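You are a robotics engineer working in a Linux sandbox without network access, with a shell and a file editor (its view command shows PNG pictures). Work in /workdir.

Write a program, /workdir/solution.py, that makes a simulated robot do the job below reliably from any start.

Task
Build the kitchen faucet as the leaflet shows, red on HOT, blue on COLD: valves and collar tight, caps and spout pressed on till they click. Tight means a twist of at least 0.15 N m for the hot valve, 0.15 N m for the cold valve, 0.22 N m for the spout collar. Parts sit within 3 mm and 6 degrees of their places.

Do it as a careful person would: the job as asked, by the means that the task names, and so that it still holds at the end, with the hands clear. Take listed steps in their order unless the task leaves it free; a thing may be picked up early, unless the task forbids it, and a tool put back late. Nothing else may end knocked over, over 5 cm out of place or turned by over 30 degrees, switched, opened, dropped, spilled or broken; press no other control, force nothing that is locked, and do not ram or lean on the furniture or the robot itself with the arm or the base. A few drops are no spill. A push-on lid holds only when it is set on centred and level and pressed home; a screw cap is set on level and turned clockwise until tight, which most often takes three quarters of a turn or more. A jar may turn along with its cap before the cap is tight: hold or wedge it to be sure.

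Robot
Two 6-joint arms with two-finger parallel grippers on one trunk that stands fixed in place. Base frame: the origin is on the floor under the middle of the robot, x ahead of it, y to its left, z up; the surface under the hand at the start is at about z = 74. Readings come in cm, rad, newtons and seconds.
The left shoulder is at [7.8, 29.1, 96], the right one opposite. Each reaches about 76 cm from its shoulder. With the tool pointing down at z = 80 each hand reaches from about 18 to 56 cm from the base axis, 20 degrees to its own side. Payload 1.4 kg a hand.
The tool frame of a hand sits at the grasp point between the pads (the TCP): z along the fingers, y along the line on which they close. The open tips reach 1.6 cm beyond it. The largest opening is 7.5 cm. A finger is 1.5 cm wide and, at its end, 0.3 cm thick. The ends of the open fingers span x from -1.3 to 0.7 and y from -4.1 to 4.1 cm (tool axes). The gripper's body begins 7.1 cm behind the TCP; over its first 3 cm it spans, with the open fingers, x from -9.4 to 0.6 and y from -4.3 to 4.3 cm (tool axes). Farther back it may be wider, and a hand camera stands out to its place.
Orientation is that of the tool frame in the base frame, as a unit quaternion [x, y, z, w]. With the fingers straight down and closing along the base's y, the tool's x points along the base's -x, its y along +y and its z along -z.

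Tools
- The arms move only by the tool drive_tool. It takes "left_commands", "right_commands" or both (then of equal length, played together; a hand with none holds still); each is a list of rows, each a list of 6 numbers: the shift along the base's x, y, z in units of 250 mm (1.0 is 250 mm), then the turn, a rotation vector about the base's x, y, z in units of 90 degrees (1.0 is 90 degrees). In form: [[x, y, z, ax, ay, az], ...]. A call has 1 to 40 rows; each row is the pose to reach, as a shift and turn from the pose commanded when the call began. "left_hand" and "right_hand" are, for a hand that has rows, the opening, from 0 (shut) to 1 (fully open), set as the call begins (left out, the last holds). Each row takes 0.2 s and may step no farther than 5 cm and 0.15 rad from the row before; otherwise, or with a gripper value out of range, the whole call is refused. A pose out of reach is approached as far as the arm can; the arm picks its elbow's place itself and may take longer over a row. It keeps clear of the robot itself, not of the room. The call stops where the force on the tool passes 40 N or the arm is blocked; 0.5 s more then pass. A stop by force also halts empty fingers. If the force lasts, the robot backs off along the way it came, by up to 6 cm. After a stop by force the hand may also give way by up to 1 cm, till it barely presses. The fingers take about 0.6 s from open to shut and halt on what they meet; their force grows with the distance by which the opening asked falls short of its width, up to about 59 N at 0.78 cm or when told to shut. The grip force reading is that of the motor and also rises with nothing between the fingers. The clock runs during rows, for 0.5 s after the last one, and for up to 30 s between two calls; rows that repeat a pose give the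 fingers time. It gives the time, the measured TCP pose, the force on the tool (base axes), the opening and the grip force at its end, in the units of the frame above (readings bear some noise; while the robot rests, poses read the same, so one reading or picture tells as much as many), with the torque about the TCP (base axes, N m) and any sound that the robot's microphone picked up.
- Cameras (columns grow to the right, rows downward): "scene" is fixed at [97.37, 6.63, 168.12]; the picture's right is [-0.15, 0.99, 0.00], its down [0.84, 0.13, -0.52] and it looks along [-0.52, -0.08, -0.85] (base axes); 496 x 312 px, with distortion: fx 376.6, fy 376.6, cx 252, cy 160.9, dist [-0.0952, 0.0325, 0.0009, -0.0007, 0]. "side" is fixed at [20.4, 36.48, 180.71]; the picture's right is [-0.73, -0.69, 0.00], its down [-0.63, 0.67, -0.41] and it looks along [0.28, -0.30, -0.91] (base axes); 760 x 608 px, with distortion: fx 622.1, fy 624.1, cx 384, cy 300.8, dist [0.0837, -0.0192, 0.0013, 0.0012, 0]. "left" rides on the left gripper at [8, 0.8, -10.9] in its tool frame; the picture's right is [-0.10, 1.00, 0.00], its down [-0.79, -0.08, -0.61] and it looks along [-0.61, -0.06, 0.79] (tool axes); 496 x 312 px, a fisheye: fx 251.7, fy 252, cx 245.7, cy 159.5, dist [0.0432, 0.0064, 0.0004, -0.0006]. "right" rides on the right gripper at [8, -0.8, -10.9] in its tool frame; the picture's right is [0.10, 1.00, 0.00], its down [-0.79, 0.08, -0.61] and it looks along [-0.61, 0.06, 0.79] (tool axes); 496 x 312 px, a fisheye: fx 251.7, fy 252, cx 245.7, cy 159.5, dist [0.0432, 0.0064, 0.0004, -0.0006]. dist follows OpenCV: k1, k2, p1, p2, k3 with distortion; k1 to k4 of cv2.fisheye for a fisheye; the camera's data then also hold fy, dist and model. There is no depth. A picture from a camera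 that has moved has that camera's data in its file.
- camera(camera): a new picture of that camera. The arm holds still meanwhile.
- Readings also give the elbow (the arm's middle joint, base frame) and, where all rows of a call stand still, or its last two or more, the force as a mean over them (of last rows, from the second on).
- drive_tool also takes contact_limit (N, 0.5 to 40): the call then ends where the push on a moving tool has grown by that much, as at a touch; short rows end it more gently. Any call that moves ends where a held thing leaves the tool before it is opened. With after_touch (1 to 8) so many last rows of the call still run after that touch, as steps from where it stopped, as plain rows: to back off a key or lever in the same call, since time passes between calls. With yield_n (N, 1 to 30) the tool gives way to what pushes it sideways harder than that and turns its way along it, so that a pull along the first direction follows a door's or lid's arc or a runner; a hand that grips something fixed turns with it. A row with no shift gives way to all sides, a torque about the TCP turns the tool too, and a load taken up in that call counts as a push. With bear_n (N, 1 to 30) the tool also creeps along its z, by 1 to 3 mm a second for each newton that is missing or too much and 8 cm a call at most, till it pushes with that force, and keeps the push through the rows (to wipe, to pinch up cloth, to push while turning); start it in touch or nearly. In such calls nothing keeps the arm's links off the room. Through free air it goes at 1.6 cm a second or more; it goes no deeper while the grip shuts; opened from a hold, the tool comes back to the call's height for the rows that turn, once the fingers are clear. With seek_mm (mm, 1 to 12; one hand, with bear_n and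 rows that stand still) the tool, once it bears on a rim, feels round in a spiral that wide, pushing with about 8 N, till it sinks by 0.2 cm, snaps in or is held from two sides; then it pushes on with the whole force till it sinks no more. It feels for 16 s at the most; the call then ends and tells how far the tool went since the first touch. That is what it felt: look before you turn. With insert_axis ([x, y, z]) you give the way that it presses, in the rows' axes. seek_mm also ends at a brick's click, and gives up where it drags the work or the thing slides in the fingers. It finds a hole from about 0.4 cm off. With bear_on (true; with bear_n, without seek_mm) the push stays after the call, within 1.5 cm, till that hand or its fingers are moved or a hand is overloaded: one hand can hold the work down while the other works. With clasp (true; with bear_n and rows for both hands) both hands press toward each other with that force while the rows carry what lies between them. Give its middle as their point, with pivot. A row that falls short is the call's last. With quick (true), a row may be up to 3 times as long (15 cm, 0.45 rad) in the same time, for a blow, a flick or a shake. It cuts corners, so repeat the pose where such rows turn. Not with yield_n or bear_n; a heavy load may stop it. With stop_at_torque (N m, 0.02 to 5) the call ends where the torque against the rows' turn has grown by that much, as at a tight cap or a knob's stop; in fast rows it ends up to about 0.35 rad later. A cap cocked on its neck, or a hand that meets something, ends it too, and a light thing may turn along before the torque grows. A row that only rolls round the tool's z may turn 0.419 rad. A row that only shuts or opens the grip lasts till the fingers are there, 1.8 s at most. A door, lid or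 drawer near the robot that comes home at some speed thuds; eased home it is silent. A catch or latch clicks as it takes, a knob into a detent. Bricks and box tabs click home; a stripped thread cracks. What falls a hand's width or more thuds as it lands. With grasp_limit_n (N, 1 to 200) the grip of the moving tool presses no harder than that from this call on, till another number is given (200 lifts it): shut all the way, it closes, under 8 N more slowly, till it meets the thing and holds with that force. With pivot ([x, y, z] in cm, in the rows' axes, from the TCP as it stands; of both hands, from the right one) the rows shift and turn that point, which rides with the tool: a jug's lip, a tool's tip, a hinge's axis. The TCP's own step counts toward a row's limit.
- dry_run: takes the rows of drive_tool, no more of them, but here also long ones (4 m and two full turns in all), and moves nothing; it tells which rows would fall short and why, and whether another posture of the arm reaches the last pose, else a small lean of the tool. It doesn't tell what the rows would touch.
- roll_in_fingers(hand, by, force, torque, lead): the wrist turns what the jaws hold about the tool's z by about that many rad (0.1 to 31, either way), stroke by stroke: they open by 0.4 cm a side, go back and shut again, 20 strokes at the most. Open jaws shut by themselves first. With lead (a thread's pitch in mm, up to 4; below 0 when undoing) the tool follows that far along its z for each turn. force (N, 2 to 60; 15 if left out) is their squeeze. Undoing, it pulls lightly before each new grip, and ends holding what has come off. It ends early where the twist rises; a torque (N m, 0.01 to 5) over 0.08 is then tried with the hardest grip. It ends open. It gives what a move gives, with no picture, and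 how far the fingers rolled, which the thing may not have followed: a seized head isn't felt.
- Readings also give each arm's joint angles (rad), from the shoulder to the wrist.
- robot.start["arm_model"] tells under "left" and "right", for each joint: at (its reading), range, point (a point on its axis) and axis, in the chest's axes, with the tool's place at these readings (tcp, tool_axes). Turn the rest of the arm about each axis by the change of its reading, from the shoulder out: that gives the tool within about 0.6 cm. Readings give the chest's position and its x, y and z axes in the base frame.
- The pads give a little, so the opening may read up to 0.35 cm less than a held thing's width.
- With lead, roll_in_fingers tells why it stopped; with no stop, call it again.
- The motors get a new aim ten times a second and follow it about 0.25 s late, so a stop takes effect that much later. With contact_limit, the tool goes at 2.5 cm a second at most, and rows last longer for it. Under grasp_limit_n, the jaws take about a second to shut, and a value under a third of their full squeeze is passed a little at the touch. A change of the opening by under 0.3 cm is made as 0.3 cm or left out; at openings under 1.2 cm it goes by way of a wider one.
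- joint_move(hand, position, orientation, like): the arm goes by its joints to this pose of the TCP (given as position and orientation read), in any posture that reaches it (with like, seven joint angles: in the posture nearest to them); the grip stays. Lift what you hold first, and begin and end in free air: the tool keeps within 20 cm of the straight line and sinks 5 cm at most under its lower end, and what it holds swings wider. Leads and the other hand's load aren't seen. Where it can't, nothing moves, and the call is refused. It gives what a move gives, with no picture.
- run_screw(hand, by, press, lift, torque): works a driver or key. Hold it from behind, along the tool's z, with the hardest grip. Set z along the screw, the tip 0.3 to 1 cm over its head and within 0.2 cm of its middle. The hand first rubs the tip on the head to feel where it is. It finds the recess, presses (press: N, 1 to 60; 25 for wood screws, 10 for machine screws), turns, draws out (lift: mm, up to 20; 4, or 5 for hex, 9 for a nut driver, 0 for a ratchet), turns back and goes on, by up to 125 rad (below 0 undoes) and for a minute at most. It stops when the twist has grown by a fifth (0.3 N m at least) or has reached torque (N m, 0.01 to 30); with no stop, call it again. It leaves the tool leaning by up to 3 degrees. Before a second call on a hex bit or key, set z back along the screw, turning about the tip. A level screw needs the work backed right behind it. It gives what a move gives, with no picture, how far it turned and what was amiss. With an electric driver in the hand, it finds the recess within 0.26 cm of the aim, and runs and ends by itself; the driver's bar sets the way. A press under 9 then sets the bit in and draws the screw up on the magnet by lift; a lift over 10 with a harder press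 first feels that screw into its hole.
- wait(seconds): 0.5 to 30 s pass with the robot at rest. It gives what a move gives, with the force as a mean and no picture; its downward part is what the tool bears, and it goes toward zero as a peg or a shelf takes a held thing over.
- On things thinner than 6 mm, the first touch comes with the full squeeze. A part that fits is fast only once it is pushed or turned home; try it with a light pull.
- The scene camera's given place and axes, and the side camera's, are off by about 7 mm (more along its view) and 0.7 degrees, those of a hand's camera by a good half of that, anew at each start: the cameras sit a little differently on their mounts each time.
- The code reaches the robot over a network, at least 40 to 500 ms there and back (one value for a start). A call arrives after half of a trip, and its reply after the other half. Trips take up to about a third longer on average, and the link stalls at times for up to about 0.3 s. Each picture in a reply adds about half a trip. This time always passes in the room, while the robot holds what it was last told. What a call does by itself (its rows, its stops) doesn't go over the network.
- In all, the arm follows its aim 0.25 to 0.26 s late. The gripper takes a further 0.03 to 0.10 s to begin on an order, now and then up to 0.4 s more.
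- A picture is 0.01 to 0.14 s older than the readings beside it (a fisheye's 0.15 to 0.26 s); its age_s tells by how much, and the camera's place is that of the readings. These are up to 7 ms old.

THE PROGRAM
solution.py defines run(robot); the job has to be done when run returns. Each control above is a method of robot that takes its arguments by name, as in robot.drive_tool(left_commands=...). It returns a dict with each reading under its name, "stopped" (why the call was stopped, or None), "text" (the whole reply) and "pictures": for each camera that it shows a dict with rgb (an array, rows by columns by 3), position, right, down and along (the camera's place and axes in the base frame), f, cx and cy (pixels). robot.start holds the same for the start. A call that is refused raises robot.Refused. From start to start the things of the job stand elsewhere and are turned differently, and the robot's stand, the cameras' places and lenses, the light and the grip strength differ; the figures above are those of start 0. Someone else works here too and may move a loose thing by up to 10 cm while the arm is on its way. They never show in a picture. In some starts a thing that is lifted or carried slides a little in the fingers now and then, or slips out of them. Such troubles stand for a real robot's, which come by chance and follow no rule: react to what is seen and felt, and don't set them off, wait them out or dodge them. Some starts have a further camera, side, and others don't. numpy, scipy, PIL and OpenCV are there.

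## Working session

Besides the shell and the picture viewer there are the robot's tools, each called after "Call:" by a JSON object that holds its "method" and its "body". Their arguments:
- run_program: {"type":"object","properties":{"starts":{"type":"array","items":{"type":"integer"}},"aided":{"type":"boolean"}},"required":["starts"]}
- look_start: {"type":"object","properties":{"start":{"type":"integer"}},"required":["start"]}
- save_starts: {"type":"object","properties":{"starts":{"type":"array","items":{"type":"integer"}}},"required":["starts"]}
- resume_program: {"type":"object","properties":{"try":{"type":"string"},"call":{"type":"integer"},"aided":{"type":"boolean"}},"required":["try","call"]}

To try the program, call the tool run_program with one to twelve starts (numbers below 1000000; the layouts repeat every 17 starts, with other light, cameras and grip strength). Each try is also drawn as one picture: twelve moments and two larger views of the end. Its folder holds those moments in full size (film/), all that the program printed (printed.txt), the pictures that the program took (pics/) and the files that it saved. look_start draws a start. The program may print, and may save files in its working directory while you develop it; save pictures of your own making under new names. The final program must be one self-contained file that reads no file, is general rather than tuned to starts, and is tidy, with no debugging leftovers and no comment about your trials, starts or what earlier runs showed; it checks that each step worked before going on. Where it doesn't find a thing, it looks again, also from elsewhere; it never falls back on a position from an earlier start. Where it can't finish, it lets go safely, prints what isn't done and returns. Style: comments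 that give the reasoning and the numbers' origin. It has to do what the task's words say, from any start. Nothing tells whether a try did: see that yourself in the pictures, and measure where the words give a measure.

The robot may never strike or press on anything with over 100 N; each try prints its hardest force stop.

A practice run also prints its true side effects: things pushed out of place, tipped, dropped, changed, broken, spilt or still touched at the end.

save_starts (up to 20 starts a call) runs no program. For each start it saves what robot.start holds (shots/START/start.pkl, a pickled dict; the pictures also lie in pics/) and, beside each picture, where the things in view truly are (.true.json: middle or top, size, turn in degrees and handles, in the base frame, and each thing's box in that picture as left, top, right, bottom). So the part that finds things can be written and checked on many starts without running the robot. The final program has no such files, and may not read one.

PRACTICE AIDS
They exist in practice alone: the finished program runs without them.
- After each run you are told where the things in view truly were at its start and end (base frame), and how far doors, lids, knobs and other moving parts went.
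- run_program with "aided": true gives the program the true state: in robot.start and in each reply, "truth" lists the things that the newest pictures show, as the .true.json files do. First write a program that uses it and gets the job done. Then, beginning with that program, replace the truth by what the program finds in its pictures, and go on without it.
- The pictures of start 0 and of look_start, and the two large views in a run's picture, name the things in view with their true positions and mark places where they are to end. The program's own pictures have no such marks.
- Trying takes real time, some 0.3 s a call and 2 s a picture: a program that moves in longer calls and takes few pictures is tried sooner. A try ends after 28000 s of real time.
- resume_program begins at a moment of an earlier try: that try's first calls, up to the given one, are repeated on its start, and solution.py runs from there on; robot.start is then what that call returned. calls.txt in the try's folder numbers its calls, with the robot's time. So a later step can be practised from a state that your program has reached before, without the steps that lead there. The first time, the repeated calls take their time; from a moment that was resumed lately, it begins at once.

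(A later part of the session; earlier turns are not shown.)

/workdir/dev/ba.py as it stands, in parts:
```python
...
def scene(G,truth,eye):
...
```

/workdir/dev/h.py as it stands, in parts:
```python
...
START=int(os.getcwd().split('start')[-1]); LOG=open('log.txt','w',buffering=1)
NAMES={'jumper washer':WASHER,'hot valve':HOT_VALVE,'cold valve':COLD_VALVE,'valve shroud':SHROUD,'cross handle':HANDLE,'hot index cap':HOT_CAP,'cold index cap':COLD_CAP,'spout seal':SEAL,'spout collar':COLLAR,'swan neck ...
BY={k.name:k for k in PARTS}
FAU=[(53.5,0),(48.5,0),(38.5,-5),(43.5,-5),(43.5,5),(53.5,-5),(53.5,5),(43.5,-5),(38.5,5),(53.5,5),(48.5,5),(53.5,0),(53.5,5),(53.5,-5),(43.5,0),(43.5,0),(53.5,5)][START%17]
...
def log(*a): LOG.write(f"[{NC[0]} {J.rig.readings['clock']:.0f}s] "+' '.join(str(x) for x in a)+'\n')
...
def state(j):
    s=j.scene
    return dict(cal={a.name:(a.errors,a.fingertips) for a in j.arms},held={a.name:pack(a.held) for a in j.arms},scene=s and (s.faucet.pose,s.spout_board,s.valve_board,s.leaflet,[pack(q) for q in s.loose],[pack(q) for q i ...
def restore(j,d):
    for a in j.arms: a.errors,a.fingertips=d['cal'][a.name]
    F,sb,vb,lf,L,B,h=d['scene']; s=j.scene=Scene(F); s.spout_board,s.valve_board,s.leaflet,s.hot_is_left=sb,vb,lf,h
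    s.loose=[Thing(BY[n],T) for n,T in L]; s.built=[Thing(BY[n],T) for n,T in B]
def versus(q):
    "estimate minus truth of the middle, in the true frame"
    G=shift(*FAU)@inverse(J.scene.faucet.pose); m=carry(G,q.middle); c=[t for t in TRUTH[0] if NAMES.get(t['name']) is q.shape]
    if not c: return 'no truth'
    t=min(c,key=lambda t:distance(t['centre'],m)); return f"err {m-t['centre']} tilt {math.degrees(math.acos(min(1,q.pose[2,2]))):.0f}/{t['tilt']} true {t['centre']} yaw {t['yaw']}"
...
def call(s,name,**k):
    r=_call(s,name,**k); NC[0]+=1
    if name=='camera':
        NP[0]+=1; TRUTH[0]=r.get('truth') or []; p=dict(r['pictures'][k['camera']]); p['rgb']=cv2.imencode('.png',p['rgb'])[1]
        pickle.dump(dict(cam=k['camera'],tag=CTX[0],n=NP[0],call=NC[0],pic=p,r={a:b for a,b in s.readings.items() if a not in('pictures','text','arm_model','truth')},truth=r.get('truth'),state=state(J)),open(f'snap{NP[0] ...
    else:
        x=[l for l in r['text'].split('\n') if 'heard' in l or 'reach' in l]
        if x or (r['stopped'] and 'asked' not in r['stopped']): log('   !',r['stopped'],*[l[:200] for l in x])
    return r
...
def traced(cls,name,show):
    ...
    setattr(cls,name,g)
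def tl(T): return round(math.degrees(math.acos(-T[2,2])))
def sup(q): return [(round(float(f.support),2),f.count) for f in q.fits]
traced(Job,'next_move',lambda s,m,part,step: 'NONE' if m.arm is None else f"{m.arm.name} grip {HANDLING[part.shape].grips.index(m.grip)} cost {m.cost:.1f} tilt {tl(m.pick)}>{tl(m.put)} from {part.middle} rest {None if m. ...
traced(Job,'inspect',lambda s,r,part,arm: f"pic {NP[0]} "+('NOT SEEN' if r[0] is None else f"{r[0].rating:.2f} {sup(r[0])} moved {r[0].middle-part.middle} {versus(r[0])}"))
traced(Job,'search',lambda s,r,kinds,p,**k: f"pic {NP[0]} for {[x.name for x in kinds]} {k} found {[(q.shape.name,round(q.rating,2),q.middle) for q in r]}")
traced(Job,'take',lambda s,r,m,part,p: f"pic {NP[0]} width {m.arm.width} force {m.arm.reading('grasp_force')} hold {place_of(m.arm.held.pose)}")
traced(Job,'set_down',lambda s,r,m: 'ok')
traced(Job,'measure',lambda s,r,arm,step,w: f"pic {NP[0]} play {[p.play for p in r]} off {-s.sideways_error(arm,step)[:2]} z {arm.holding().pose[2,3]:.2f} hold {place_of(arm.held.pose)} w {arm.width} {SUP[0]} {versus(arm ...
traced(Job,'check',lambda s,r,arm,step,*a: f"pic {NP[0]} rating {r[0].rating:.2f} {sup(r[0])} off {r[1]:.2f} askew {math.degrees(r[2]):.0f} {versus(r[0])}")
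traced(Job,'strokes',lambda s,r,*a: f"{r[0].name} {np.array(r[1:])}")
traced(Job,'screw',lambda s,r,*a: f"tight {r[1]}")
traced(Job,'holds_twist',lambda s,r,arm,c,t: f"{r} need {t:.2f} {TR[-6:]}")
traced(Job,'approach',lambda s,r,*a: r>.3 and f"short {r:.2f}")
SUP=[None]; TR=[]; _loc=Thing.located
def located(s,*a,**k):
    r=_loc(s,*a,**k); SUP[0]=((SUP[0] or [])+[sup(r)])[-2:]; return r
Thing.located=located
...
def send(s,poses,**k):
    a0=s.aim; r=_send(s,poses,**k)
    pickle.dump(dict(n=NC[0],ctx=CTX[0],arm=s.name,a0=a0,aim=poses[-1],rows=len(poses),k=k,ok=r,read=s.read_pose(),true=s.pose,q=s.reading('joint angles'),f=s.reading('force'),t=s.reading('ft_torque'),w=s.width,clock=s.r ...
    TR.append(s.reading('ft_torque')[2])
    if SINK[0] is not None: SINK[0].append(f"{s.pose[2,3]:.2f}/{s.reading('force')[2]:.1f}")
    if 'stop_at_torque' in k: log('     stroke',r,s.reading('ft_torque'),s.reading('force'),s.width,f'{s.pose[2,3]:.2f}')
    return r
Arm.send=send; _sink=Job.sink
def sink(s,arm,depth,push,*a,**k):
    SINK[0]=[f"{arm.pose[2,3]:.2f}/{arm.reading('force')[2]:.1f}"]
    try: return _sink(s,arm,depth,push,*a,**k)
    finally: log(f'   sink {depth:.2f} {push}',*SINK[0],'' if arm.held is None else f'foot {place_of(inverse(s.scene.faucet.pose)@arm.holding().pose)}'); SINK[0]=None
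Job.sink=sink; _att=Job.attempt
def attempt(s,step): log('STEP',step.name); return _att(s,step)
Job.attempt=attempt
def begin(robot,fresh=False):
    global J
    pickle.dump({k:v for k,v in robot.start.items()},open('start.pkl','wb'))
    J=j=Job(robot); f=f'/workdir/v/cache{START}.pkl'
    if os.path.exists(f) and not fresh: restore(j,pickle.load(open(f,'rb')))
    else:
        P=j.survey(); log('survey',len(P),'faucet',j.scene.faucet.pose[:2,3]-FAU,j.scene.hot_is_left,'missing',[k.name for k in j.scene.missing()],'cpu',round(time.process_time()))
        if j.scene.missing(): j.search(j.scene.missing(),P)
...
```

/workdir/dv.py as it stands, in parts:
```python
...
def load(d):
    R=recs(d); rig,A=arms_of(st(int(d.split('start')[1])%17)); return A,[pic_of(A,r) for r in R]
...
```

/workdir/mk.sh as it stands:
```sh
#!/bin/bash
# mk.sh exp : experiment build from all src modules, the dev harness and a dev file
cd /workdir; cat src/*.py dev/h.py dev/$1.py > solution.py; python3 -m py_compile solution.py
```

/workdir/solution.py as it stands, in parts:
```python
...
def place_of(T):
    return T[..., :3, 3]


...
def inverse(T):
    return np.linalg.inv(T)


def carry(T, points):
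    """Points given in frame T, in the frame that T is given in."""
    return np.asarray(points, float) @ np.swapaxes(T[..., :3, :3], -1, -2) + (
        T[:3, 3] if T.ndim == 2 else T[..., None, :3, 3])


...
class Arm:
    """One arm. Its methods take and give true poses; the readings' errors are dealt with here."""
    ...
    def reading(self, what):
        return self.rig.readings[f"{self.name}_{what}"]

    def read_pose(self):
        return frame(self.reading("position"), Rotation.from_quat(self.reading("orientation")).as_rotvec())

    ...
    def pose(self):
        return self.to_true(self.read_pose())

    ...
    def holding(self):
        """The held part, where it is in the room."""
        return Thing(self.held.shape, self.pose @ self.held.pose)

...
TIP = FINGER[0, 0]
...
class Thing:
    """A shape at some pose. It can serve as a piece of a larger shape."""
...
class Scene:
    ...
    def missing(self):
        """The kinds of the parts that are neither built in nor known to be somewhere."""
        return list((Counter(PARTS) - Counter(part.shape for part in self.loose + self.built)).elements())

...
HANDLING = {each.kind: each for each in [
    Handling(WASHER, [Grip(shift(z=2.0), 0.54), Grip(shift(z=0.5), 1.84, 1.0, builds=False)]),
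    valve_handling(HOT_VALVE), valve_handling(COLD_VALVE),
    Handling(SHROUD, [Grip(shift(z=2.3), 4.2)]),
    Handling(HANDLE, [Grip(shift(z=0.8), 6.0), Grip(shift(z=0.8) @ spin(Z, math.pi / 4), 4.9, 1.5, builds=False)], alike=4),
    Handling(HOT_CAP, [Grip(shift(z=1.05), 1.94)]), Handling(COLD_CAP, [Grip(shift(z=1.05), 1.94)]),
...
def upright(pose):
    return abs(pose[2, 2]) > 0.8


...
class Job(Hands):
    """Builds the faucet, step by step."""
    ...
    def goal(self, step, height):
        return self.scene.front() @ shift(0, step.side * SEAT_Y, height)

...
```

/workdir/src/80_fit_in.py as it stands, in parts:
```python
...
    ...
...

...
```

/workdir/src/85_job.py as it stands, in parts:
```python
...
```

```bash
'''
open(f,'w').write(s)
E
cat > src/75_hands.py <<'E'


# ------------------------------------------------------------------ taking and putting

class Hands(Crew):
    """Takes parts, sets them down and feels for what they meet."""

    def __init__(self, robot):
        super().__init__(robot)
        self.shunned = []        # tool poses at which a part couldn't be taken

    def approach(self, arm, goal):
        """Move gently to the goal; tells whether the hand got there without meeting anything."""
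        for _ in range(5):       # friction can feign a touch, so go on while there is headway
            before = place_of(arm.pose)
            if arm.drive(goal, step=1.0, contact_limit=8) or distance(before, place_of(arm.pose)) < 0.15:
                break
        if distance(place_of(arm.pose), place_of(goal)) < 0.8 and arm.settle(goal, 0.1):
            return True
        self.relax(arm)
        return False

    def sink(self, arm, depth, push, steer=lambda: np.zeros(3), done=lambda: False):
        """Lower the hand in steps of 2 mm by depth, or till it stalls and pushes with that force.

        steer() gives the sideways error to take out on the way."""
        heights, free = [arm.pose[2, 3]], []
        for _ in range(int(depth / 0.2 + push) + 8):
            left = depth - (heights[0] - heights[-1])
            stalled = len(heights) > 2 and heights[-3] - heights[-1] < 0.2
            if left < 0.05 or done() or (stalled and arm.reading("force")[2] - np.median(free) > push):
                break
            self.insist(arm.nudge(0.6 * steer() - np.clip(left, 0.12, 0.2) * UP, rest=1))
            heights.append(arm.pose[2, 3])
            # While the hand keeps up with its steps, the force that is read is only the joints' friction.
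            if len(free) < 2 or heights[-2] - heights[-1] > 0.12 and len(free) < 4:
                free.append(arm.reading("force")[2])

    def relax(self, arm):
        """Take the push off: the soft joints would spring as the fingers open."""
        self.insist(arm.drive(arm.pose))

    def take(self, move, part, pictures):
        """Pick the loose part up. The pictures are close ones of the same arm."""
        arm, grip, kind = move.arm, move.grip, part.shape
        back = HANDLING[kind].clear_way(inverse(part.pose) @ move.pick)
        self.go(arm, backed(move.pick, back), opening=grip.opening)

        # A last look shows whether it is still there, and from where it counts most.
        last = self.look(arm)
        seen = self.scene.rested(part.located(pictures[-2:] + [last], spread_of(0.25, (0.02, 0.02, 0.06)), self.scene.hiding()))
        if any(fit.picture is last and fit.count > 25 and fit.support < 0.4 * kind.usual for fit in seen.fits):
            self.shunned.append(move.pick)
            raise Setback(f"the {kind.name} doesn't show where it should")
        tool = seen.pose @ inverse(part.pose) @ move.pick
        flat = np.ptp(carry(seen.pose, kind.body)[:, 2]) < 0.9
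        if not self.approach(arm, raised(tool, 0.4 * flat)):
            self.shunned.append(move.pick)
            self.withdraw(arm, back)
            raise Setback(f"the fingers met something on their way to the {kind.name}")
        if flat:     # a flat thing is only caught with the fingertips right on the ground
            self.sink(arm, 1.2, 2.5, steer=lambda: (place_of(tool) - place_of(arm.pose)) * [1, 1, 0])
            self.relax(arm)
        arm.hold_still(6, opening=SEAL_HOLD if kind is SEAL else 0.0)
        if not grip.width - 0.75 < arm.width < grip.width + 0.35:
            self.shunned.append(move.pick)
            self.let_go(arm, grip.opening, back)
            raise Setback(f"the fingers didn't catch the {kind.name}")
        self.scene.loose.remove(part)
        arm.held = Thing(kind, centred(inverse(arm.pose) @ seen.pose, grip))
        if not kind.period:      # a round part is taken to lie with its y along the hand's
            arm.held.pose = arm.held.pose @ spin(Z, heading(arm.held.pose[1]) - math.pi / 2)
        self.insist(arm.nudge((3.0 + 1.0 * (kind is SPOUT)) * UP, step=1.0))

    def withdraw(self, arm, way):
        """Draw the fingers back along their length, and a little upward."""
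        self.insist(arm.drive(raised(backed(arm.pose, way), 0.6), step=1.5))

    def let_go(self, arm, opening, way):
        self.relax(arm)
        arm.hold_still(2, opening=opening)
        arm.held = None
        if arm.width < opening - 0.6:      # they have run into something, and would wedge against it
            arm.hold_still(1, opening=max(arm.width - 0.3, 0.0))
        self.withdraw(arm, way)

    def set_down(self, arm, put, rest=None):
        """Leave the held part on the table, with the tool at about this pose, to be taken anew.

        Unless it is known in which rest it will end, it is looked for afterwards."""
        kind, opening = arm.held.shape, min(arm.width + 2.0, FULL_OPENING)
        lowest = carry(put @ arm.held.pose, kind.body)[:, 2].min() - 0.05
        above = raised(put, TABLE + 0.9 - lowest)
        self.go(arm, raised(above, 2.5))
        self.approach(arm, above)
        self.sink(arm, 2.0, 3.0)
        part, way = arm.holding(), HANDLING[kind].clear_way(inverse(arm.held.pose))
        if rest is not None:
            part.pose = shift(*(part.middle - carry(rest, kind.middle))[:2]) @ rest
        self.relax(arm)
        (self.scene.lost if rest is None else self.scene.loose).append(part)
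        self.let_go(arm, opening, way)

    def lay_aside(self, arm):
        """Set the held part down on a free spot, turned about the vertical only."""
        part, puts = arm.holding(), []
        lowest = carry(part.pose, part.shape.body)[:, 2].min()
        tips = carry(arm.pose, hand_shape(arm.side, arm.width + 2.0)[0][:, :3])[:, 2].min()
        for spot, yaw in itertools.product(free_spots(self.scene, self.things()), np.radians(np.arange(-180, 180, 20))):
            puts.append(shift(*spot) @ spin(Z, yaw) @ shift(*-part.middle[:2], -min(lowest, tips - 0.2)) @ arm.pose)
        puts = np.array(puts)
        self.park(self.other(arm))
        costs = strain(arm, np.array([puts, raised(puts, 3.5), backed(puts, 5.0)]), FULL_OPENING, self.solids(arm)).sum(0)
        costs += 0.03 * np.linalg.norm(place_of(puts) - place_of(arm.pose), axis=1) + 0.2 * angle_between(puts, arm.pose)
        self.set_down(arm, puts[costs.argmin()])


def centred(pose, grip):
    """A part's pose in the tool frame once the shutting fingers have centred it and, if it lay askew, squared it."""
    pad = carry(pose, place_of(grip.place))
    axis = pose[:3, 2] if abs(pose[1, 2]) < 0.7 else pose[:3, 2] * np.sign(pose[1, 2])
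    square = unit(axis * ([1, 0, 1] if abs(pose[1, 2]) < 0.7 else [0, 1, 0]))
    return frame(pad * [1, 0, 1], np.cross(axis, square)) @ shift(*-pad) @ pose
E
cat > src/80_fit_in.py <<'E'


# ------------------------------------------------------------------ the leaflet's steps

class Step:
    """One step of the leaflet. The heights are those of the part's foot: where it first can meet
    what it goes onto, below which it is surely on, where it is let go, and where it ends. side
    is 1 for HOT, -1 for COLD. A part that clicks takes a push (N); one that screws, a twist (N m)."""

    def __init__(self, kind, side, entry, inside, release, seated, push=0.0, twist=0.0):
        self.kind, self.side, self.push, self.twist = kind, side, push, twist
        self.entry, self.inside, self.release, self.seated = entry, inside, release, seated
        self.name = {1: "hot ", 0: "", -1: "cold "}[side] + kind.name.split()[-1]
        # The handles have to stand square and the spout to face the front; the others may have any turn.
        self.period = kind.period if kind in (HANDLE, SPOUT) else 0.0


STEPS = (
    # The fingers can't open inside of the seat, so the washer falls its last 6 mm.
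    [Step(WASHER, side, SEAT_TOP, 79.85, 79.4, 78.8) for side in (1, -1)]
    # A valve goes over the washer's stem, and its thread then draws it in by 5 mm.
    + [Step(kind, side, 81.6, 80.6, 80.0, 79.5, twist=0.15) for kind, side in ((HOT_VALVE, 1), (COLD_VALVE, -1))]
    + [Step(SHROUD, side, 81.9, 79.1, DECK_TOP, DECK_TOP) for side in (1, -1)]
    + [Step(HANDLE, side, 86.2, 84.1, 83.6, 83.6) for side in (1, -1)]
    + [Step(kind, side, 86.2, 86.1, 85.25, 85.25, push=20) for kind, side in ((HOT_CAP, 1), (COLD_CAP, -1))]
    # Squeezed, the seal doesn't pass over the post; it is let go on its top and combed down.
    + [Step(SEAL, 0, POST_TOP, 81.0, 80.35, DECK_TOP), Step(COLLAR, 0, POST_TOP, 79.9, 79.4, 78.9, twist=0.22),
       Step(SPOUT, 0, 83.7, 83.0, 81.5, 81.5, push=28)])


def turned_like(goal, pose, period):
    """The goal, turned about its axis by whole periods (by any angle if that is 0) to be most like pose."""
    relative = inverse(goal) @ pose
    angle = math.atan2(relative[1, 0] - relative[0, 1], relative[0, 0] + relative[1, 1])
    return goal @ spin(Z, angle - (wrap(angle, period) if period else 0.0))


def next_try(misses):
    """Where to try a part next, off the measured middle of its place: the likeliest spot that no miss rules out."""
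    spots = np.array([(x, y, 0) for x in np.arange(-10, 11) for y in np.arange(-10, 11)]) * 0.05
    odds = np.exp(-0.5 * (spots ** 2).sum(1) / 0.17 ** 2)
    for miss in misses:
        odds *= 1 - 0.9 * np.exp(-0.5 * ((spots - miss) ** 2).sum(1) / 0.1 ** 2)
    return spots[odds.argmax()]


class Fitter(Hands):
    """Puts held parts into their places, and screws them tight."""

    def goal(self, step, height):
        return self.scene.front() @ shift(0, step.side * SEAT_Y, height)

    def approach_height(self, step):
        """From this height of its foot on, a part is well clear of what stands in its place."""
        tops = [solid.pose[2, 3] + solid.half[2] for solid in solids_of(self.scene.built)
                if over([solid], place_of(self.goal(step, 0))[None])[0]]
        return max(tops + [step.entry]) + 2.3

    def over_goal(self, arm, step, height):
        """The tool pose that has the held part in line with its place, its foot at this height."""
        return turned_like(self.goal(step, height), arm.holding().pose, step.period) @ inverse(arm.held.pose)

    def sideways(self, arm, step):
        """How far the held part's foot is off the axis of its place."""
        return (place_of(arm.holding().pose) - place_of(self.goal(step, 0))) * [1, 1, 0]

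    # -------------------------------------------------------------- measuring at the faucet

    def anchored(self, arm, step, others):
        """A picture whose place is taken from the faucet in it, which is surer than the arm's readings."""
        picture = self.look(arm)
        fit = Fit(self.scene.whole(), picture, shift(*place_of(self.goal(step, step.entry))), spread_of(0.25, 0.01), others)
        if fit.support > 0.3 and fit.count > 40:
            picture.put(self.scene.faucet.pose @ inverse(fit.pose) @ picture.pose, 0.03)
        return picture

    def post_watcher(self, arm, step, unlike=()):
        """Bring the other hand to where it sees the place of the arm's part from the side, if it can.

        A part swings about the line on which the fingers close, so it shows best along that."""
        watcher, put = self.other(arm), self.over_goal(arm, step, step.release)
        points = carry(self.goal(step, step.entry), [(x, y, z) for x in (-0.7, 0.7) for y in (-0.7, 0.7) for z in (0.1, 1.2)])
        azimuth = wrap(heading(put[:, 1]) - heading(points[0] - arm_base(watcher.side)), math.pi)
        hands = [arm.pose, put, raised(backed(put, HANDLING[step.kind].clear_way(inverse(arm.held.pose))), 0.6)]
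        pose, cost = self.viewpoint_for(watcher, points, 1.0, 21.0, azimuth, unlike,
                                        hiding=[Fingers(arm.width, self.over_goal(arm, step, step.entry + 0.6))],
                                        solids=[solid for hand in hands for solid in arm_solids(arm.side, hand)])
        if cost < 12:
            with contextlib.suppress(Setback):
                self.go(watcher, pose, opening=FULL_OPENING)

    def measure(self, arm, step, may_have_slid=False, twice=False):
        """See where the held part is: from its own hand and from the other, which may take two views."""
        held = Thing(SQUEEZED_SEAL if step.kind is SEAL else step.kind, arm.holding().pose)
        fingers = Fingers(arm.width, arm.pose)
        pictures = [self.anchored(arm, step, [held]), self.anchored(self.other(arm), step, [held, fingers])]
        if twice:
            self.post_watcher(arm, step, pictures[1:])
            pictures.append(self.anchored(self.other(arm), step, [held, fingers]))
        # The fingers fix it along their y; across that it may have slid or swung.
        pivot, others = arm.pose @ shift(*PAD), [self.scene.whole(), fingers]
        seen = held.located(pictures, spread_of((0.2, 0.15, 0.2), (0.012, 0.025, 0.02)), others, pivot)
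        if may_have_slid:
            slid = held.located(pictures, spread_of((0.5, 0.15, 0.5), (0.03, 0.2, 0.1)), others, pivot)
            seen = slid if slid.support > 1.12 * seen.support else seen
        if seen.support < 0.35 * step.kind.usual:
            raise Setback(f"the {step.kind.name} can't be made out in the hand")
        arm.held = Thing(step.kind, inverse(arm.pose) @ seen.pose)
        return distance(place_of(seen.pose), place_of(held.pose)) + 3 * angle_between(seen.pose, turned_like(held.pose, seen.pose, step.period))

    # -------------------------------------------------------------- putting in

    def line_up(self, arm, step, twice):
        """Bring the held part to just over its place, measuring till that changes nothing much."""
        self.measure(arm, step, may_have_slid=True, twice=twice)
        for _ in range(3):
            self.insist(arm.drive([self.over_goal(arm, step, height) for height in (arm.holding().pose[2, 3], step.entry + 0.6)], step=0.8))
            if self.measure(arm, step, twice=twice) < 0.25:
                break

    def insert(self, arm, step, put):
        """Lower the held part into its place, press it home if it has to click, and let go."""
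        self.go(arm, raised(put, self.approach_height(step) - step.release))
        self.post_watcher(arm, step)
        misses = []
        while len(misses) < 12:
            if len(misses) % 3 == 0:
                self.line_up(arm, step, twice=bool(misses) or step.kind is SPOUT)
            aim, clicks, entered = next_try(misses), self.rig.clicks, []
            arm.settle(shift(*aim) @ self.over_goal(arm, step, step.entry + 0.6))

            def steer():     # once it has entered, the part is guided by what it goes onto
                if arm.holding().pose[2, 3] < step.entry - 0.1:
                    return np.zeros(3)
                entered.append(self.sideways(arm, step))
                return aim - entered[-1]

            def clicked():
                return self.rig.clicks > clicks

            depth = arm.holding().pose[2, 3] - step.release + 0.5 * (step.kind not in (WASHER, SEAL))
            if step.kind is WASHER:
                depth = min(depth, carry(arm.pose, hand_shape(arm.side, arm.width)[0][:, :3])[:, 2].min() - SEAT_TOP - 0.3)
            self.sink(arm, depth, 4.0, steer, clicked)
            if step.push and arm.holding().pose[2, 3] < step.inside:
                self.sink(arm, 2.0, step.push, done=clicked)
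            if clicked() if step.push else arm.holding().pose[2, 3] < step.inside:
                return
            misses.append(entered[-1] if entered else aim)
            self.relax(arm)
            self.insist(arm.nudge((step.entry + 0.7 - arm.holding().pose[2, 3]) * UP, step=0.5))
        self.insist(arm.nudge((self.approach_height(step) - step.entry) * UP, step=1.0))
        raise Setback(f"the {step.name} doesn't go in")

    def comb(self, arm, step, tips):
        """Push the seal down its post with the fingertips on either side of that; tips is the
        point between them. Tells whether they got down to the height of the seated seal."""
        def height():
            return carry(arm.pose, tips)[2]

        above = shift(*(place_of(self.goal(step, POST_TOP + 1.0)) - carry(arm.pose, tips))) @ arm.pose
        arm.hold_still(1, opening=2.3)
        if self.approach(arm, above):
            self.sink(arm, height() - DECK_TOP - 0.3, 4.0, lambda: (place_of(above) - place_of(arm.pose)) * [1, 1, 0])
            self.relax(arm)
        down = height() < DECK_TOP + 1.0
        self.insist(arm.nudge((POST_TOP + 1.0 - height()) * UP, step=1.0))
        self.withdraw(arm, 3.0)
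        return down

    def check(self, arm, step, height, guesses):
        """The part as both hands' cameras show it at or near its place, and whether it sits there
        with its foot at this height."""
        goal = Thing(step.kind, turned_like(self.goal(step, height), guesses[0], step.period))
        fingers = Fingers(arm.width, arm.pose)
        pictures = [self.anchored(arm, step, [goal]), self.anchored(self.other(arm), step, [goal, fingers])]
        others = [self.scene.whole(), fingers]
        seated = goal.located(pictures, spread_of(0.1, 0.03), others)
        astray = max((Thing(step.kind, guess).located(pictures, spread_of(0.4, 0.15), others) for guess in guesses),
                     key=lambda part: part.support)
        seen = astray if astray.support > 1.2 * seated.support else seated
        seen.rating = seen.support / step.kind.usual
        # The task allows 3 mm and 6 degrees.
        askew = angle_between(seen.pose, turned_like(goal.pose, seen.pose, step.period))
        return seen, seen.rating > 0.45 and distance(seen.middle, goal.middle) < 0.35 and askew < (0.1 if step.period else 0.2)

    # -------------------------------------------------------------- screwing

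    def strokes(self, centre, opening):
        """The arm, the tool's tilt, and the first azimuth and the sweep of the longest stroke that is clear."""
        best = (-np.inf,)
        azimuths, tilts = np.radians(np.arange(-180, 181, 10)), np.arange(0.1, 0.95, 0.08)
        for arm in self.arms:
            tools = centre @ pointing(azimuths[None], tilts[:, None] + 0 * azimuths) @ shift(*-PAD)
            costs = (strain(arm, tools, opening, self.solids(arm, other_parked=True))
                     + strain(arm, raised(tools, -0.4), opening, []) + strain(arm, raised(tools, 7), opening, []))
            for (k, tilt), sixths in itertools.product(enumerate(tilts), (1, 2, 3)):
                worst = np.lib.stride_tricks.sliding_window_view(costs[k], 6 * sixths + 1).max(1)
                worth = 0.6 * sixths - worst.min() - 3 * (tilt - 0.26) ** 2
                if worth > best[0]:
                    best = worth, arm, tilt, azimuths[worst.argmin() + 6 * sixths], sixths * math.pi / 3
        if best[0] < -10:
            raise Setback("there is no room for the hand to turn")
        return best[1:]

    def screw(self, step, part):
        """Turn the part clockwise, stroke by stroke, till it takes well over the twist that is asked."""
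        height, width = (81.8, 2.9) if step.kind is not COLLAR else (82.4, 3.3)
        centre, opening = self.goal(step, height), width + 1.5
        arm, tilt, first, sweep = self.strokes(centre, opening)

        def tools(start, end, press=0.0):
            azimuths = np.linspace(start, end, 2 + int(abs(end - start) / 0.11))[1:]
            return raised(centre, -press) @ pointing(azimuths, tilt) @ shift(*-PAD)

        def azimuth():
            return first + wrap(heading((inverse(centre) @ arm.pose)[:, 1]) - math.pi / 2 - first + sweep / 2) - sweep / 2

        self.park(self.other(arm))
        start = tools(first, first)[-1]
        self.go(arm, raised(start, 7.0), opening=opening)
        turned, idle, tight = 0.0, [], False
        there = self.approach(arm, start)
        while there and not tight and turned < 5 * 2 * math.pi:        # three turns are usual
            arm.hold_still(1, opening=0.0)
            there = width - 0.7 < arm.width < width + 0.4
            for _ in range(12 * there):
                # The thread only takes under a light push, which the soft joints give for 3.5 mm.
                if arm.drive(tools(azimuth(), first - sweep, 0.35), stop_at_torque=0.35):
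                    idle.append(arm.reading("ft_torque")[2])
                    break
                tight = self.holds_twist(arm, centre, np.median(idle or [0.1]) + step.twist + 0.2)
                if tight or azimuth() < first - sweep + 0.05:
                    break
            turned += first - azimuth()
            part.pose = self.goal(step, step.seated if tight else step.release) @ spin(Z, azimuth() + math.pi / 2)
            self.relax(arm)
            arm.hold_still(1, opening=opening)
            if there and not tight:
                self.insist(arm.drive(tools(azimuth(), first), turn=0.14))
                arm.settle(start, 0.12)
        self.insist(arm.nudge(7.0 * UP))
        if not tight:
            raise Setback(f"the {step.name} doesn't get tight")

    def holds_twist(self, arm, centre, twist):
        """Turn on by small steps; tells whether the twist then rises to this and stays."""
        twists = []
        for _ in range(8):
            self.insist(arm.drive(centre @ spin(Z, -0.04) @ inverse(centre) @ arm.to_true(arm.aim), rest=3))
            twists.append(arm.reading("ft_torque")[2])
            if len(twists) > 1 and min(twists[-2:]) > twist:
                return True
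            if len(twists) > 2 and twists[-1] < twists[-3] + 0.1 and twists[-1] < twist:
                break
        return False
E
cat > src/85_job.py <<'E'


# ------------------------------------------------------------------ the job

class Defeat(Exception):
    """The job can't be finished."""


class Job(Fitter):
    """Builds the faucet step by step, and takes a step up anew where it goes wrong."""

    def __init__(self, robot):
        super().__init__(robot)
        self.left = list(STEPS)      # the steps that aren't done yet

    def next_move(self, part, step, for_later=False):
        """The move that brings this loose part nearer to its place."""
        everything = self.scene.loose
        self.scene.loose = [other for other in everything if other is not part]
        solids = {arm: self.solids(arm, other_parked=True) for arm in self.arms}
        spots = free_spots(self.scene, self.things())
        self.scene.loose = everything
        return Planner(part.shape, self.scene, solids, self.shunned).plan(
            part.pose, self.goal(step, step.release), self.approach_height(step) - step.release, spots, for_later)

    def candidates(self, step):
        """The loose parts for this step, the one farthest to its side first."""
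        parts = [part for part in self.scene.loose if part.shape is step.kind]
        return sorted(parts, key=lambda part: -step.side * carry(inverse(self.scene.front()), part.middle)[1])

    def fetch(self, step, for_later=False):
        """Pick up a part for this step; returns the move that it is taken for."""
        for away in (30.0, 24.0, 20.0):
            if not self.candidates(step):
                self.search([], away=away)
        if not self.candidates(step):
            raise Defeat(f"no {step.kind.name} was found")
        part = self.candidates(step)[0]
        move = self.next_move(part, step, for_later)
        arm = move.arm or min(self.arms, key=lambda arm: distance(arm_base(arm.side), part.middle))
        for _ in range(2):       # an arm finds its way best by its own camera
            part, pictures = self.inspect(part, arm)
            move = self.next_move(part, step, for_later)
            if move.arm in (arm, None):
                break
            arm = move.arm
        if move.cost > 30:
            raise Setback(f"the {step.kind.name} is out of reach")
        self.park(self.other(move.arm))
        self.take(move, part, [picture for picture in pictures if picture.arm is move.arm])
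        return move

    def bring_forward(self, step):
        """Move this step's part now if it will be hard to get at once the faucet has grown beside it."""
        scene, earlier = self.scene, STEPS[:STEPS.index(step)]
        parts = self.candidates(step)
        if not parts or not over(scene.on_faucet([block(shift(8.0), 20, 25, 0, 1)]), parts[0].middle[None])[0]:
            return
        self.scene = copy.copy(scene)
        self.scene.built = [Thing(each.kind, self.goal(each, each.seated)) for each in earlier]
        self.scene.loose = [part for part in scene.loose if part.shape in [each.kind for each in STEPS[len(earlier):]]]
        later = self.next_move(parts[0], step).cost
        self.scene = scene
        if later > 8 and self.next_move(parts[0], step, for_later=True).cost < later - 2:
            move = self.fetch(step, for_later=True)
            self.set_down(move.arm, move.put, move.rest)

    def put_in(self, step):
        for _ in range(4):
            move = self.fetch(step)
            if move.rest is None:
                break
            self.set_down(move.arm, move.put, move.rest)
        else:
            raise Setback(f"the {step.name} couldn't be brought into a good grip")
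        arm, opening = move.arm, move.grip.opening
        self.insert(arm, step, move.put)
        part, held = arm.holding(), arm.held.pose
        self.relax(arm)
        self.scene.lost.append(part)      # until it is seen to sit well
        if step.kind is SEAL:
            self.let_go(arm, opening, 0.5)
            felt = any(self.comb(arm, step, [0.13, held[1, 3], TIP]) for _ in range(2))
        else:
            self.let_go(arm, opening, HANDLING[step.kind].clear_way(inverse(held)))
            felt = True
        height = step.release if step.twist else step.seated
        seen, sits = self.check(arm, step, height, [part.pose, raised(part.pose, step.entry - part.pose[2, 3])])
        if sits and felt:
            self.scene.lost.remove(part)
            self.scene.built.append(Thing(step.kind, turned_like(self.goal(step, height), seen.pose, step.period)))
            return
        if seen.rating > 0.6:
            self.scene.lost.remove(part)
            self.scene.loose.append(seen)
        raise Setback(f"the {step.name} doesn't sit well")

    def do(self, step):
        if len(self.scene.built) == STEPS.index(step):
            self.put_in(step)
        if step.twist:
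            self.screw(step, self.scene.built[-1])
        self.left.remove(step)

    def recover(self):
        """Empty the hands, and look round the places where parts were lost."""
        for arm in self.arms:
            if arm.held is not None:
                if arm.width < 0.25 or "left the tool" in (self.rig.last_stop or ""):
                    self.scene.lost.append(arm.holding())
                    arm.held = None
                    arm.nudge(3.0 * UP, step=1.0)
                else:
                    self.lay_aside(arm)
        for part in list(self.scene.lost):
            if part in self.scene.lost:
                self.search([], near=part.middle, reach=10.0 + part.shape.size)

    def persist(self, action, *arguments, tries=7):
        for k in range(tries):
            try:
                if k:
                    self.recover()
                return action(*arguments)
            except Setback as setback:
                print(f"Setback: {setback}")
        raise Defeat("it went wrong too often")

    def build(self):
        for step in STEPS:
            self.persist(self.bring_forward, step)
        for step in STEPS:
            self.persist(self.do, step)

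    def stand_down(self):
        """Put away what is held, and take the hands clear."""
        for arm in sorted(self.arms, key=lambda arm: arm.held is None):
            with contextlib.suppress(Setback):
                if arm.held is not None:
                    self.lay_aside(arm)
        for arm in self.arms[::-1] + self.arms:      # one may be in the other's way
            with contextlib.suppress(Setback):
                self.park(arm)


def run(robot):
    job = Job(robot)
    try:
        job.persist(job.survey, tries=2)
        job.build()
    except Defeat as defeat:
        print(f"Giving up: {defeat}")
    job.stand_down()
    print("Not done: " + ", ".join(step.name for step in job.left) if job.left else "The faucet is built.")
E
git rm -q src/80_job.py 2>/dev/null || rm src/80_job.py
python3 - <<'E'
def sub(f,a,b):
    s=open(f).read(); assert a in s,(f,a); open(f,'w').write(s.replace(a,b,1))
sub('src/10_geo.py','import copy\n','import contextlib\nimport copy\n')
sub('src/20_arm.py','''        self.robot, self.readings, self.clicks = robot, robot.start, 0
''','''        self.robot, self.readings, self.clicks = robot, robot.start, 0
''')
sub('src/20_arm.py','''        # After a stop or a pose out of reach''','''        if self.held is not None and "left the tool" in (reply["stopped"] or ""):
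            self.slipped = True
        # After a stop or a pose out of reach''')
sub('src/20_arm.py','''        camera = rig.robot''','''        self.slipped = False                 # whether that part has been felt to leave it
        camera = rig.robot''')
sub('src/85_job.py','''                if arm.width < 0.25 or "left the tool" in (self.rig.last_stop or ""):
                    self.scene.lost.append(arm.holding())
                    arm.held = None
''','''                if arm.slipped or arm.width < 0.25:
                    self.scene.lost.append(arm.holding())
                    arm.held, arm.slipped = None, False
''')
E
grep -n "Refused" -r dev/*.py | head -5
```

```text
(no output)
```

```bash
cd /workdir && python3 - <<'E'
s=open('dev/h.py').read()
a=s.index("def tl(T)")
s=s[:a]+'''def tl(T): return round(math.degrees(math.acos(-T[2,2])))
def sup(q): return ' '.join(f'{f.support:.2f}/{f.count}' for f in q.fits)
def names(L): return [(q.shape.name,round(float(q.rating),2),np.round(q.middle,1).tolist()) for q in L]
traced(Job,'next_move',lambda s,m,part,step,*a,**k: f"{part.shape.name} "+('NONE' if m.arm is None else f"{m.arm.name} grip {HANDLING[part.shape].grips.index(m.grip)} cost {m.cost:.1f} tilt {tl(m.pick)}>{tl(m.put)} from {part.middle} rest {None if m.rest is None else (place_of(m.rest),upright(m.rest))}"))
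traced(Job,'inspect',lambda s,r,part,arm: f"pic {NP[0]} {r[0].rating:.2f} {sup(r[0])} moved {r[0].middle-part.middle} {versus(r[0])}")
_search=Job.search; WHOLE=[0]
def search(s,p,near=None,**k):
    if near is None and NP[0]>40:
        WHOLE[0]+=1
        if WHOLE[0]>2: raise Defeat('dev: too many searches')
    before=list(s.scene.loose); m=[x.name for x in s.scene.missing()]; CTX[0]='search'; _search(s,p,near,**k)
    log(f"   search pic {NP[0]} for {m} near {near} {k} found {names([q for q in s.scene.loose if q not in before])} truth",[(t['name'],t['centre'],t['tilt']) for t in SEEN.values() if NAMES[t['name']].name in m])
Job.search=search
traced(Job,'take',lambda s,r,m,part,p: f"pic {NP[0]} {SUP[0][-1]} width {m.arm.width} force {m.arm.reading('grasp_force')} hold {place_of(m.arm.held.pose)}")
traced(Job,'set_down',lambda s,r,*a: 'ok')
traced(Job,'lay_aside',lambda s,r,*a: 'ok')
traced(Job,'comb',lambda s,r,*a: f'{r}')
traced(Job,'measure',lambda s,r,arm,step,**k: f"pic {NP[0]} d {r:.2f} off {s.sideways(arm,step)[:2]} z {arm.holding().pose[2,3]:.2f} hold {place_of(arm.held.pose)} {SUP[0][-1-bool(k.get('may_have_slid')):]} {versus(arm.holding())}")
traced(Job,'check',lambda s,r,arm,step,h,g: f"pic {NP[0]} {r[1]} rating {r[0].rating:.2f} {SUP[0][-1-len(g):]} off {place_of(r[0].pose)-place_of(s.goal(step,h))} {versus(r[0])}")
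traced(Job,'strokes',lambda s,r,*a: f"{r[0].name} {np.array(r[1:])}")
traced(Job,'screw',lambda s,r,*a: f"tight")
traced(Job,'insert',lambda s,r,*a: None)
traced(Job,'holds_twist',lambda s,r,arm,c,t: f"{r} need {t:.2f} {TR[-6:]}")
traced(Job,'approach',lambda s,r,arm,g: not r and f"FAILED {place_of(arm.pose)-place_of(g)}")
SUP=[[]]; TR=[]; _loc=Thing.located
def located(s,*a,**k):
    r=_loc(s,*a,**k); SUP[0]=(SUP[0]+[sup(r)])[-4:]; return r
Thing.located=located
TRACE=open('trace.pkl','wb'); SINK=[None]; _send=Arm.send
def send(s,poses,**k):
    a0=s.aim; r=_send(s,poses,**k)
    pickle.dump(dict(n=NC[0],ctx=CTX[0],arm=s.name,a0=a0,aim=poses[-1],rows=len(poses),k=k,ok=r,read=s.read_pose(),true=s.pose,q=s.reading('joint angles'),f=s.reading('force'),t=s.reading('ft_torque'),w=s.width,clock=s.rig.readings['clock']),TRACE); TRACE.flush()
    TR.append(s.reading('ft_torque')[2])
    if SINK[0] is not None: SINK[0].append(f"{zof(s):.2f}/{s.reading('force')[2]:.0f}")
    if 'stop_at_torque' in k: STROKES.append(f"{'' if r else '!'}{s.reading('ft_torque')[2]:.2f}/{s.reading('force')[2]:.0f}/{s.pose[2,3]:.2f}/{s.width}")
    return r
STROKES=[]; _screw=Job.screw
def screw(s,*a):
    try: return _screw(s,*a)
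    finally: log('     strokes',*STROKES); STROKES.clear()
Job.screw=screw
def zof(a): return a.holding().pose[2,3] if a.held else carry(a.pose,[.13,0,TIP])[2]
Arm.send=send; _sink=Job.sink
def sink(s,arm,depth,push,*a,**k):
    SINK[0]=[f"{zof(arm):.2f}/{arm.reading('force')[2]:.0f}"]
    try: return _sink(s,arm,depth,push,*a,**k)
    finally: log(f'   sink {depth:.2f} {push}',*(SINK[0] if len(SINK[0])<14 else SINK[0][:3]+['..']+SINK[0][-10:]),'' if arm.held is None else f'foot {place_of(inverse(s.scene.faucet.pose)@arm.holding().pose)[:2]}'); SINK[0]=None
Job.sink=sink; _do=Job.do
def do(s,step): log('STEP',step.name); return _do(s,step)
Job.do=do
_print=print
def print(*a): log('>>',*a); _print(*[str(x)[:90] for x in a])
_survey=Job.survey; FRESH=[False]
def survey(j):
    f=f'/workdir/v/cache{START}.pkl'
    if os.path.exists(f) and not FRESH[0]: return restore(j,pickle.load(open(f,'rb')))
    _survey(j); log('survey',NP[0],'faucet',j.scene.faucet.pose[:2,3]-FAU,j.scene.hot_is_left,'missing',[k.name for k in j.scene.missing()],'cpu',round(time.process_time()))
    log('loose',[(q.shape.name,round(float(q.rating),2)) for q in j.scene.loose])
    pickle.dump(state(j),open(f,'wb'))
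Job.survey=survey; _init=Job.__init__
def init(j,robot):
    global J
    pickle.dump(dict(robot.start),open('start.pkl','wb')); _init(j,robot); J=j
Job.__init__=init
def begin(robot): j=Job(robot); j.survey(); return j
def guarded(f):
    def run(robot):
        try: f(robot)
        except Exception: x=traceback.format_exc(); log(x); _print(x[-200:])
        log('END cpu',round(time.process_time()),'MB',resource.getrusage(0).ru_maxrss//1024,'pics',NP[0])
    return run
'''
s=s.replace("NP[0]+=1; TRUTH[0]=r.get('truth') or [];","NP[0]+=1; TRUTH[0]=r.get('truth') or []; SEEN.update({(t['name'],k):t for t in TRUTH[0] if t['name'] in NAMES for k in [[u for u in TRUTH[0] if u['name']==t['name']].index(t)]});")
s=s.replace("J=None;","SEEN={}; J=None;")
s=s.replace("s.loose=[Thing(BY[n],T) for n,T in L];","s.loose=[Thing(BY[n],T) for n,T in L]; [setattr(q,'rating',.9) for q in s.loose];")
open('dev/h.py','w').write(s)
E
cat > dev/g3.py <<'E'

run=guarded(run)
E
./mk.sh g3 && python3 -m pyflakes solution.py 2>/dev/null | head; python3 -c "import ast;ast.parse(open('solution.py').read())"
```

```text
(no output)
```

Call:
{"method": "run_program", "body": {"starts": [1,2,3,4], "aided": true}}

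```text
start 1: the program ran to its end; ended at 1622 s after 940 calls; force stops 0; side effects: none; picture: runs/023_start1/film.png
truly, at the start (base frame, cm): jumper washer middle [34.0, 16.5, 75.4], turned -165.0 degrees; valve shroud middle [40.5, 27.2, 76.6], turned -21.0 degrees; cross handle middle [37.8, -12.5, 74.8], turned -20.0 degrees; jumper washer middle [68.9, 29.7, 75.4], turned -19.0 degrees; valve shroud middle [37.7, 40.7, 76.6], turned 148.0 degrees; cross handle middle [28.1, 0.1, 74.8], turned -65.0 degrees; spout seal middle [52.1, -17.0, 74.2], turned 128.0 degrees; hot valve middle [39.9, -1.2, 75.3], turned -71.0 degrees; hot index cap middle [35.3, 8.7, 74.8], turned -102.0 degrees; cold valve middle [32.4, 23.8, 75.3], turned 109.0 degrees; cold index cap middle [41.8, 18.1, 74.8], turned 132.0 degrees; spout collar middle [27.0, -11.0, 75.7], turned 59.0 degrees; swan neck spout middle [44.0, -35.0, 83.5], turned -87.0 degrees; spout board middle [43.0, -32.0, 75.6], turned -87.0 degrees; valve board middle [51.5, 29.0, 75.2], turned -90.0 degrees
truly, at the end (base frame, cm): jumper washer middle [48.5, -10.2, 80.2], turned 150.0 degrees; valve shroud middle [48.5, -10.2, 81.0], turned -61.0 degrees; cross handle middle [48.5, -10.2, 84.4], turned -1.0 degrees; jumper washer middle [48.5, 10.2, 80.2], turned -47.0 degrees; valve shroud middle [48.5, 10.2, 81.0], turned 106.0 degrees; cross handle middle [48.5, 10.1, 84.4], turned 0.0 degrees; spout seal middle [52.4, -17.2, 74.2], turned 58.0 degrees; hot valve middle [48.5, 10.2, 82.8], turned -44.0 degrees; hot index cap middle [48.5, 10.2, 86.0], turned -99.0 degrees; cold valve middle [48.5, -10.2, 82.8], turned 134.0 degrees; cold index cap middle [48.5, -10.2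, 86.0], turned 29.0 degrees; spout collar middle [27.0, -11.0, 75.7], turned 59.0 degrees; swan neck spout middle [44.0, -35.0, 83.5], turned -87.0 degrees; spout board middle [43.0, -32.0, 75.6], turned -87.0 degrees; valve board middle [51.5, 29.0, 75.2], turned -90.0 degrees
truly, parts that move: tea box lid turns from 0 (shut) to 150 (open) degrees: -0 at the start, -0 to -0 on the way, -0 at the end
Setback: the washer isn't where it was
Setback: the hot valve isn't where it was
Setback: the seal isn't where it was
Setback: the seal isn't where it was
Setback: the fingers met something on their way to the seal
Setback: a pose was out of reach
Giving up: dev: too many searches
Not done: seal, collar, spout

start 2: the program ran to its end; ended at 523 s after 272 calls; force stops 1, the hardest at 42 N; side effects: none; picture: runs/023_start2/film.png
truly, at the start (base frame, cm): jumper washer middle [32.2, 22.0, 75.4], turned -146.0 degrees; valve shroud middle [26.3, 26.6, 76.6], turned -107.0 degrees; cross handle middle [28.0, -5.8, 74.8], turned -90.0 degrees; jumper washer middle [50.6, 3.6, 75.4], turned -127.0 degrees; valve shroud middle [20.5, -4.6, 76.6], turned -111.0 degrees; cross handle middle [26.3, -17.6, 74.8], turned 41.0 degrees; spout seal middle [48.7, -22.4, 74.2], turned 147.0 degrees; hot valve middle [18.4, 14.5, 75.3], turned -132.0 degrees; hot index cap middle [28.4, 2.9, 74.8], turned -91.0 degrees; cold valve middle [47.8, 12.0, 75.3], turned -61.0 degrees; cold index cap middle [21.4, 2.5, 74.8], turned 34.0 degrees; spout collar middle [24.7, -28.2, 75.7], turned -165.0 degrees; swan neck spout middle [41.6, -39.0, 83.5], turned -95.0 degrees; valve board middle [41.5, 24.0, 75.2], turned -90.0 degrees; spout board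 middle [41.0, -36.0, 75.6], turned -95.0 degrees; faucet leaflet middle [65.6, 2.7, 87.3], turned -88.0 degrees
truly, at the end (base frame, cm): jumper washer middle [38.4, 5.2, 80.2], turned -160.0 degrees; valve shroud middle [26.3, 26.6, 76.6], turned -107.0 degrees; cross handle middle [28.0, -5.8, 74.8], turned -90.0 degrees; jumper washer middle [38.4, -15.2, 80.2], turned -126.0 degrees; valve shroud middle [20.5, -4.6, 76.6], turned -111.0 degrees; cross handle middle [26.3, -17.6, 74.8], turned 41.0 degrees; spout seal middle [48.7, -22.4, 74.2], turned 147.0 degrees; hot valve middle [18.4, 14.5, 75.3], turned -132.0 degrees; hot index cap middle [28.4, 2.9, 74.8], turned -91.0 degrees; cold valve middle [47.8, 12.0, 75.3], turned -61.0 degrees; cold index cap middle [21.4, 2.5, 74.8], turned 34.0 degrees; spout collar middle [24.7, -28.2, 75.7], turned -165.0 degrees; swan neck spout middle [41.6, -39.0, 83.5], turned -95.0 degrees; spout board middle [41.0, -36.0, 75.6], turned -95.0 degrees; valve board middle [41.5, 24.0, 75.2], turned -90.0 degrees
Setback: the cold washer doesn't sit well
Giving up: dev: too many searches
Not done: cold washer, hot valve, cold valve, hot shroud, cold shroud, hot handle, cold ha

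start 3: the program ran to its end; ended at 491 s after 273 calls; force stops 1, the hardest at 40 N; side effects: none; picture: runs/023_start3/film.png
truly, at the start (base frame, cm): jumper washer middle [31.3, 25.9, 75.4], turned 54.0 degrees; valve shroud middle [55.0, 32.6, 76.6], turned 117.0 degrees; cross handle middle [24.3, -9.7, 74.8], turned -111.0 degrees; jumper washer middle [30.1, 1.4, 75.4], turned 74.0 degrees; valve shroud middle [34.6, 12.1, 76.6], turned 67.0 degrees; cross handle middle [21.6, 1.7, 74.8], turned 96.0 degrees; spout seal middle [38.1, -37.6, 74.2], turned 96.0 degrees; hot valve middle [23.2, 32.3, 75.3], turned -88.0 degrees; hot index cap middle [52.9, 2.0, 74.8], turned -111.0 degrees; cold valve middle [18.9, 23.2, 75.3], turned -172.0 degrees; cold index cap middle [55.4, -3.6, 74.8], turned 75.0 degrees; spout collar middle [24.8, 11.1, 75.7], turned -111.0 degrees; swan neck spout middle [50.4, -33.5, 83.5], turned -69.0 degrees; spout board middle [48.5, -31.0, 75.6], turned -69.0 degrees; valve board middle [46.5, 24.0, 75.2], turned -90.0 degrees
truly, at the end (base frame, cm): jumper washer middle [43.5, 5.2, 80.2], turned 39.0 degrees; valve shroud middle [55.0, 32.6, 76.6], turned 117.0 degrees; cross handle middle [24.3, -9.7, 74.8], turned -111.0 degrees; jumper washer middle [43.5, -15.2, 80.2], turned 30.0 degrees; valve shroud middle [34.6, 12.1, 76.6], turned 67.0 degrees; cross handle middle [21.6, 1.7, 74.8], turned 96.0 degrees; spout seal middle [38.1, -37.6, 74.2], turned 96.0 degrees; hot valve middle [23.2, 32.3, 75.3], turned -88.0 degrees; hot index cap middle [52.9, 2.0, 74.8], turned -111.0 degrees; cold valve middle [18.9, 23.2, 75.3], turned -172.0 degrees; cold index cap middle [55.4,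 -3.6, 74.8], turned 75.0 degrees; spout collar middle [24.8, 11.1, 75.7], turned -111.0 degrees; swan neck spout middle [50.4, -33.5, 83.5], turned -69.0 degrees; valve board middle [46.5, 24.0, 75.2], turned -90.0 degrees; spout board middle [48.5, -31.0, 75.6], turned -69.0 degrees
Setback: the cold washer doesn't sit well
Giving up: no washer was found
Not done: cold washer, hot valve, cold valve, hot shroud, cold shroud, hot handle, cold ha

start 4: the program ran to its end; ended at 716 s after 493 calls; force stops 1, the hardest at 41 N; side effects: none; picture: runs/023_start4/film.png
truly, at the start (base frame, cm): jumper washer middle [42.2, 32.3, 75.4], turned -42.0 degrees; valve shroud middle [20.2, 29.6, 76.6], turned -154.0 degrees; cross handle middle [30.8, -10.5, 74.8], turned 91.0 degrees; jumper washer middle [29.0, 23.8, 75.4], turned 175.0 degrees; valve shroud middle [33.4, 0.0, 76.6], turned -96.0 degrees; cross handle middle [28.7, 13.7, 74.8], turned 176.0 degrees; spout seal middle [25.0, -2.7, 74.2], turned -153.0 degrees; hot valve middle [61.9, 40.0, 75.3], turned 169.0 degrees; hot index cap middle [56.9, 5.2, 74.8], turned -58.0 degrees; cold valve middle [58.5, 11.2, 75.3], turned -167.0 degrees; cold index cap middle [20.2, 7.6, 74.8], turned -137.0 degrees; spout collar middle [55.1, 20.5, 75.7], turned -83.0 degrees; swan neck spout middle [39.9, -31.2, 83.5], turned -75.0 degrees; spout board middle [38.3, -28.5, 75.6], turned -75.0 degrees; valve board middle [53.6, 34.4, 75.2], turned -105.0 degrees
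truly, at the end (base frame, cm): jumper washer middle [43.5, 15.1, 80.2], turned -50.0 degrees; valve shroud middle [20.2, 29.6, 76.6], turned -154.0 degrees; cross handle middle [30.8, -10.5, 74.8], turned 91.0 degrees; jumper washer middle [35.0, 29.5, 75.4], turned -169.0 degrees; valve shroud middle [33.4, 0.0, 76.6], turned -96.0 degrees; cross handle middle [28.7, 13.7, 74.8], turned 176.0 degrees; spout seal middle [25.0, -2.7, 74.2], turned -153.0 degrees; hot valve middle [61.9, 40.0, 75.3], turned 169.0 degrees; hot index cap middle [56.9, 5.2, 74.8], turned -58.0 degrees; cold valve middle [58.5, 11.2, 75.3], turned -167.0 degrees; cold index cap middle [20.2, 7.6, 74.8], turned -137.0 degrees; spout collar middle [55.1, 20.5, 75.7], turned -83.0 degrees; swan neck spout middle [39.9, -31.2, 83.5], turned -75.0 degrees; spout board middle [38.3, -28.5, 75.6], turned -75.0 degrees; valve board middle [53.6, 34.4, 75.2], turned -105.0 degrees
Setback: the hot washer doesn't sit well
Setback: the hot washer doesn't go in
Setback: stopped in row 2 (left hand): the force on the tool passed its limit at 41 N (the
Setback: the fingers met something on their way to the washer
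Setback: the fingers met something on their way to the washer
Setback: the fingers met something on their way to the washer
Setback: the fingers met something on their way to the washer
Giving up: it went wrong too often
Not done: hot washer, cold washer, hot valve, cold valve, hot shroud, cold shroud, hot han
```

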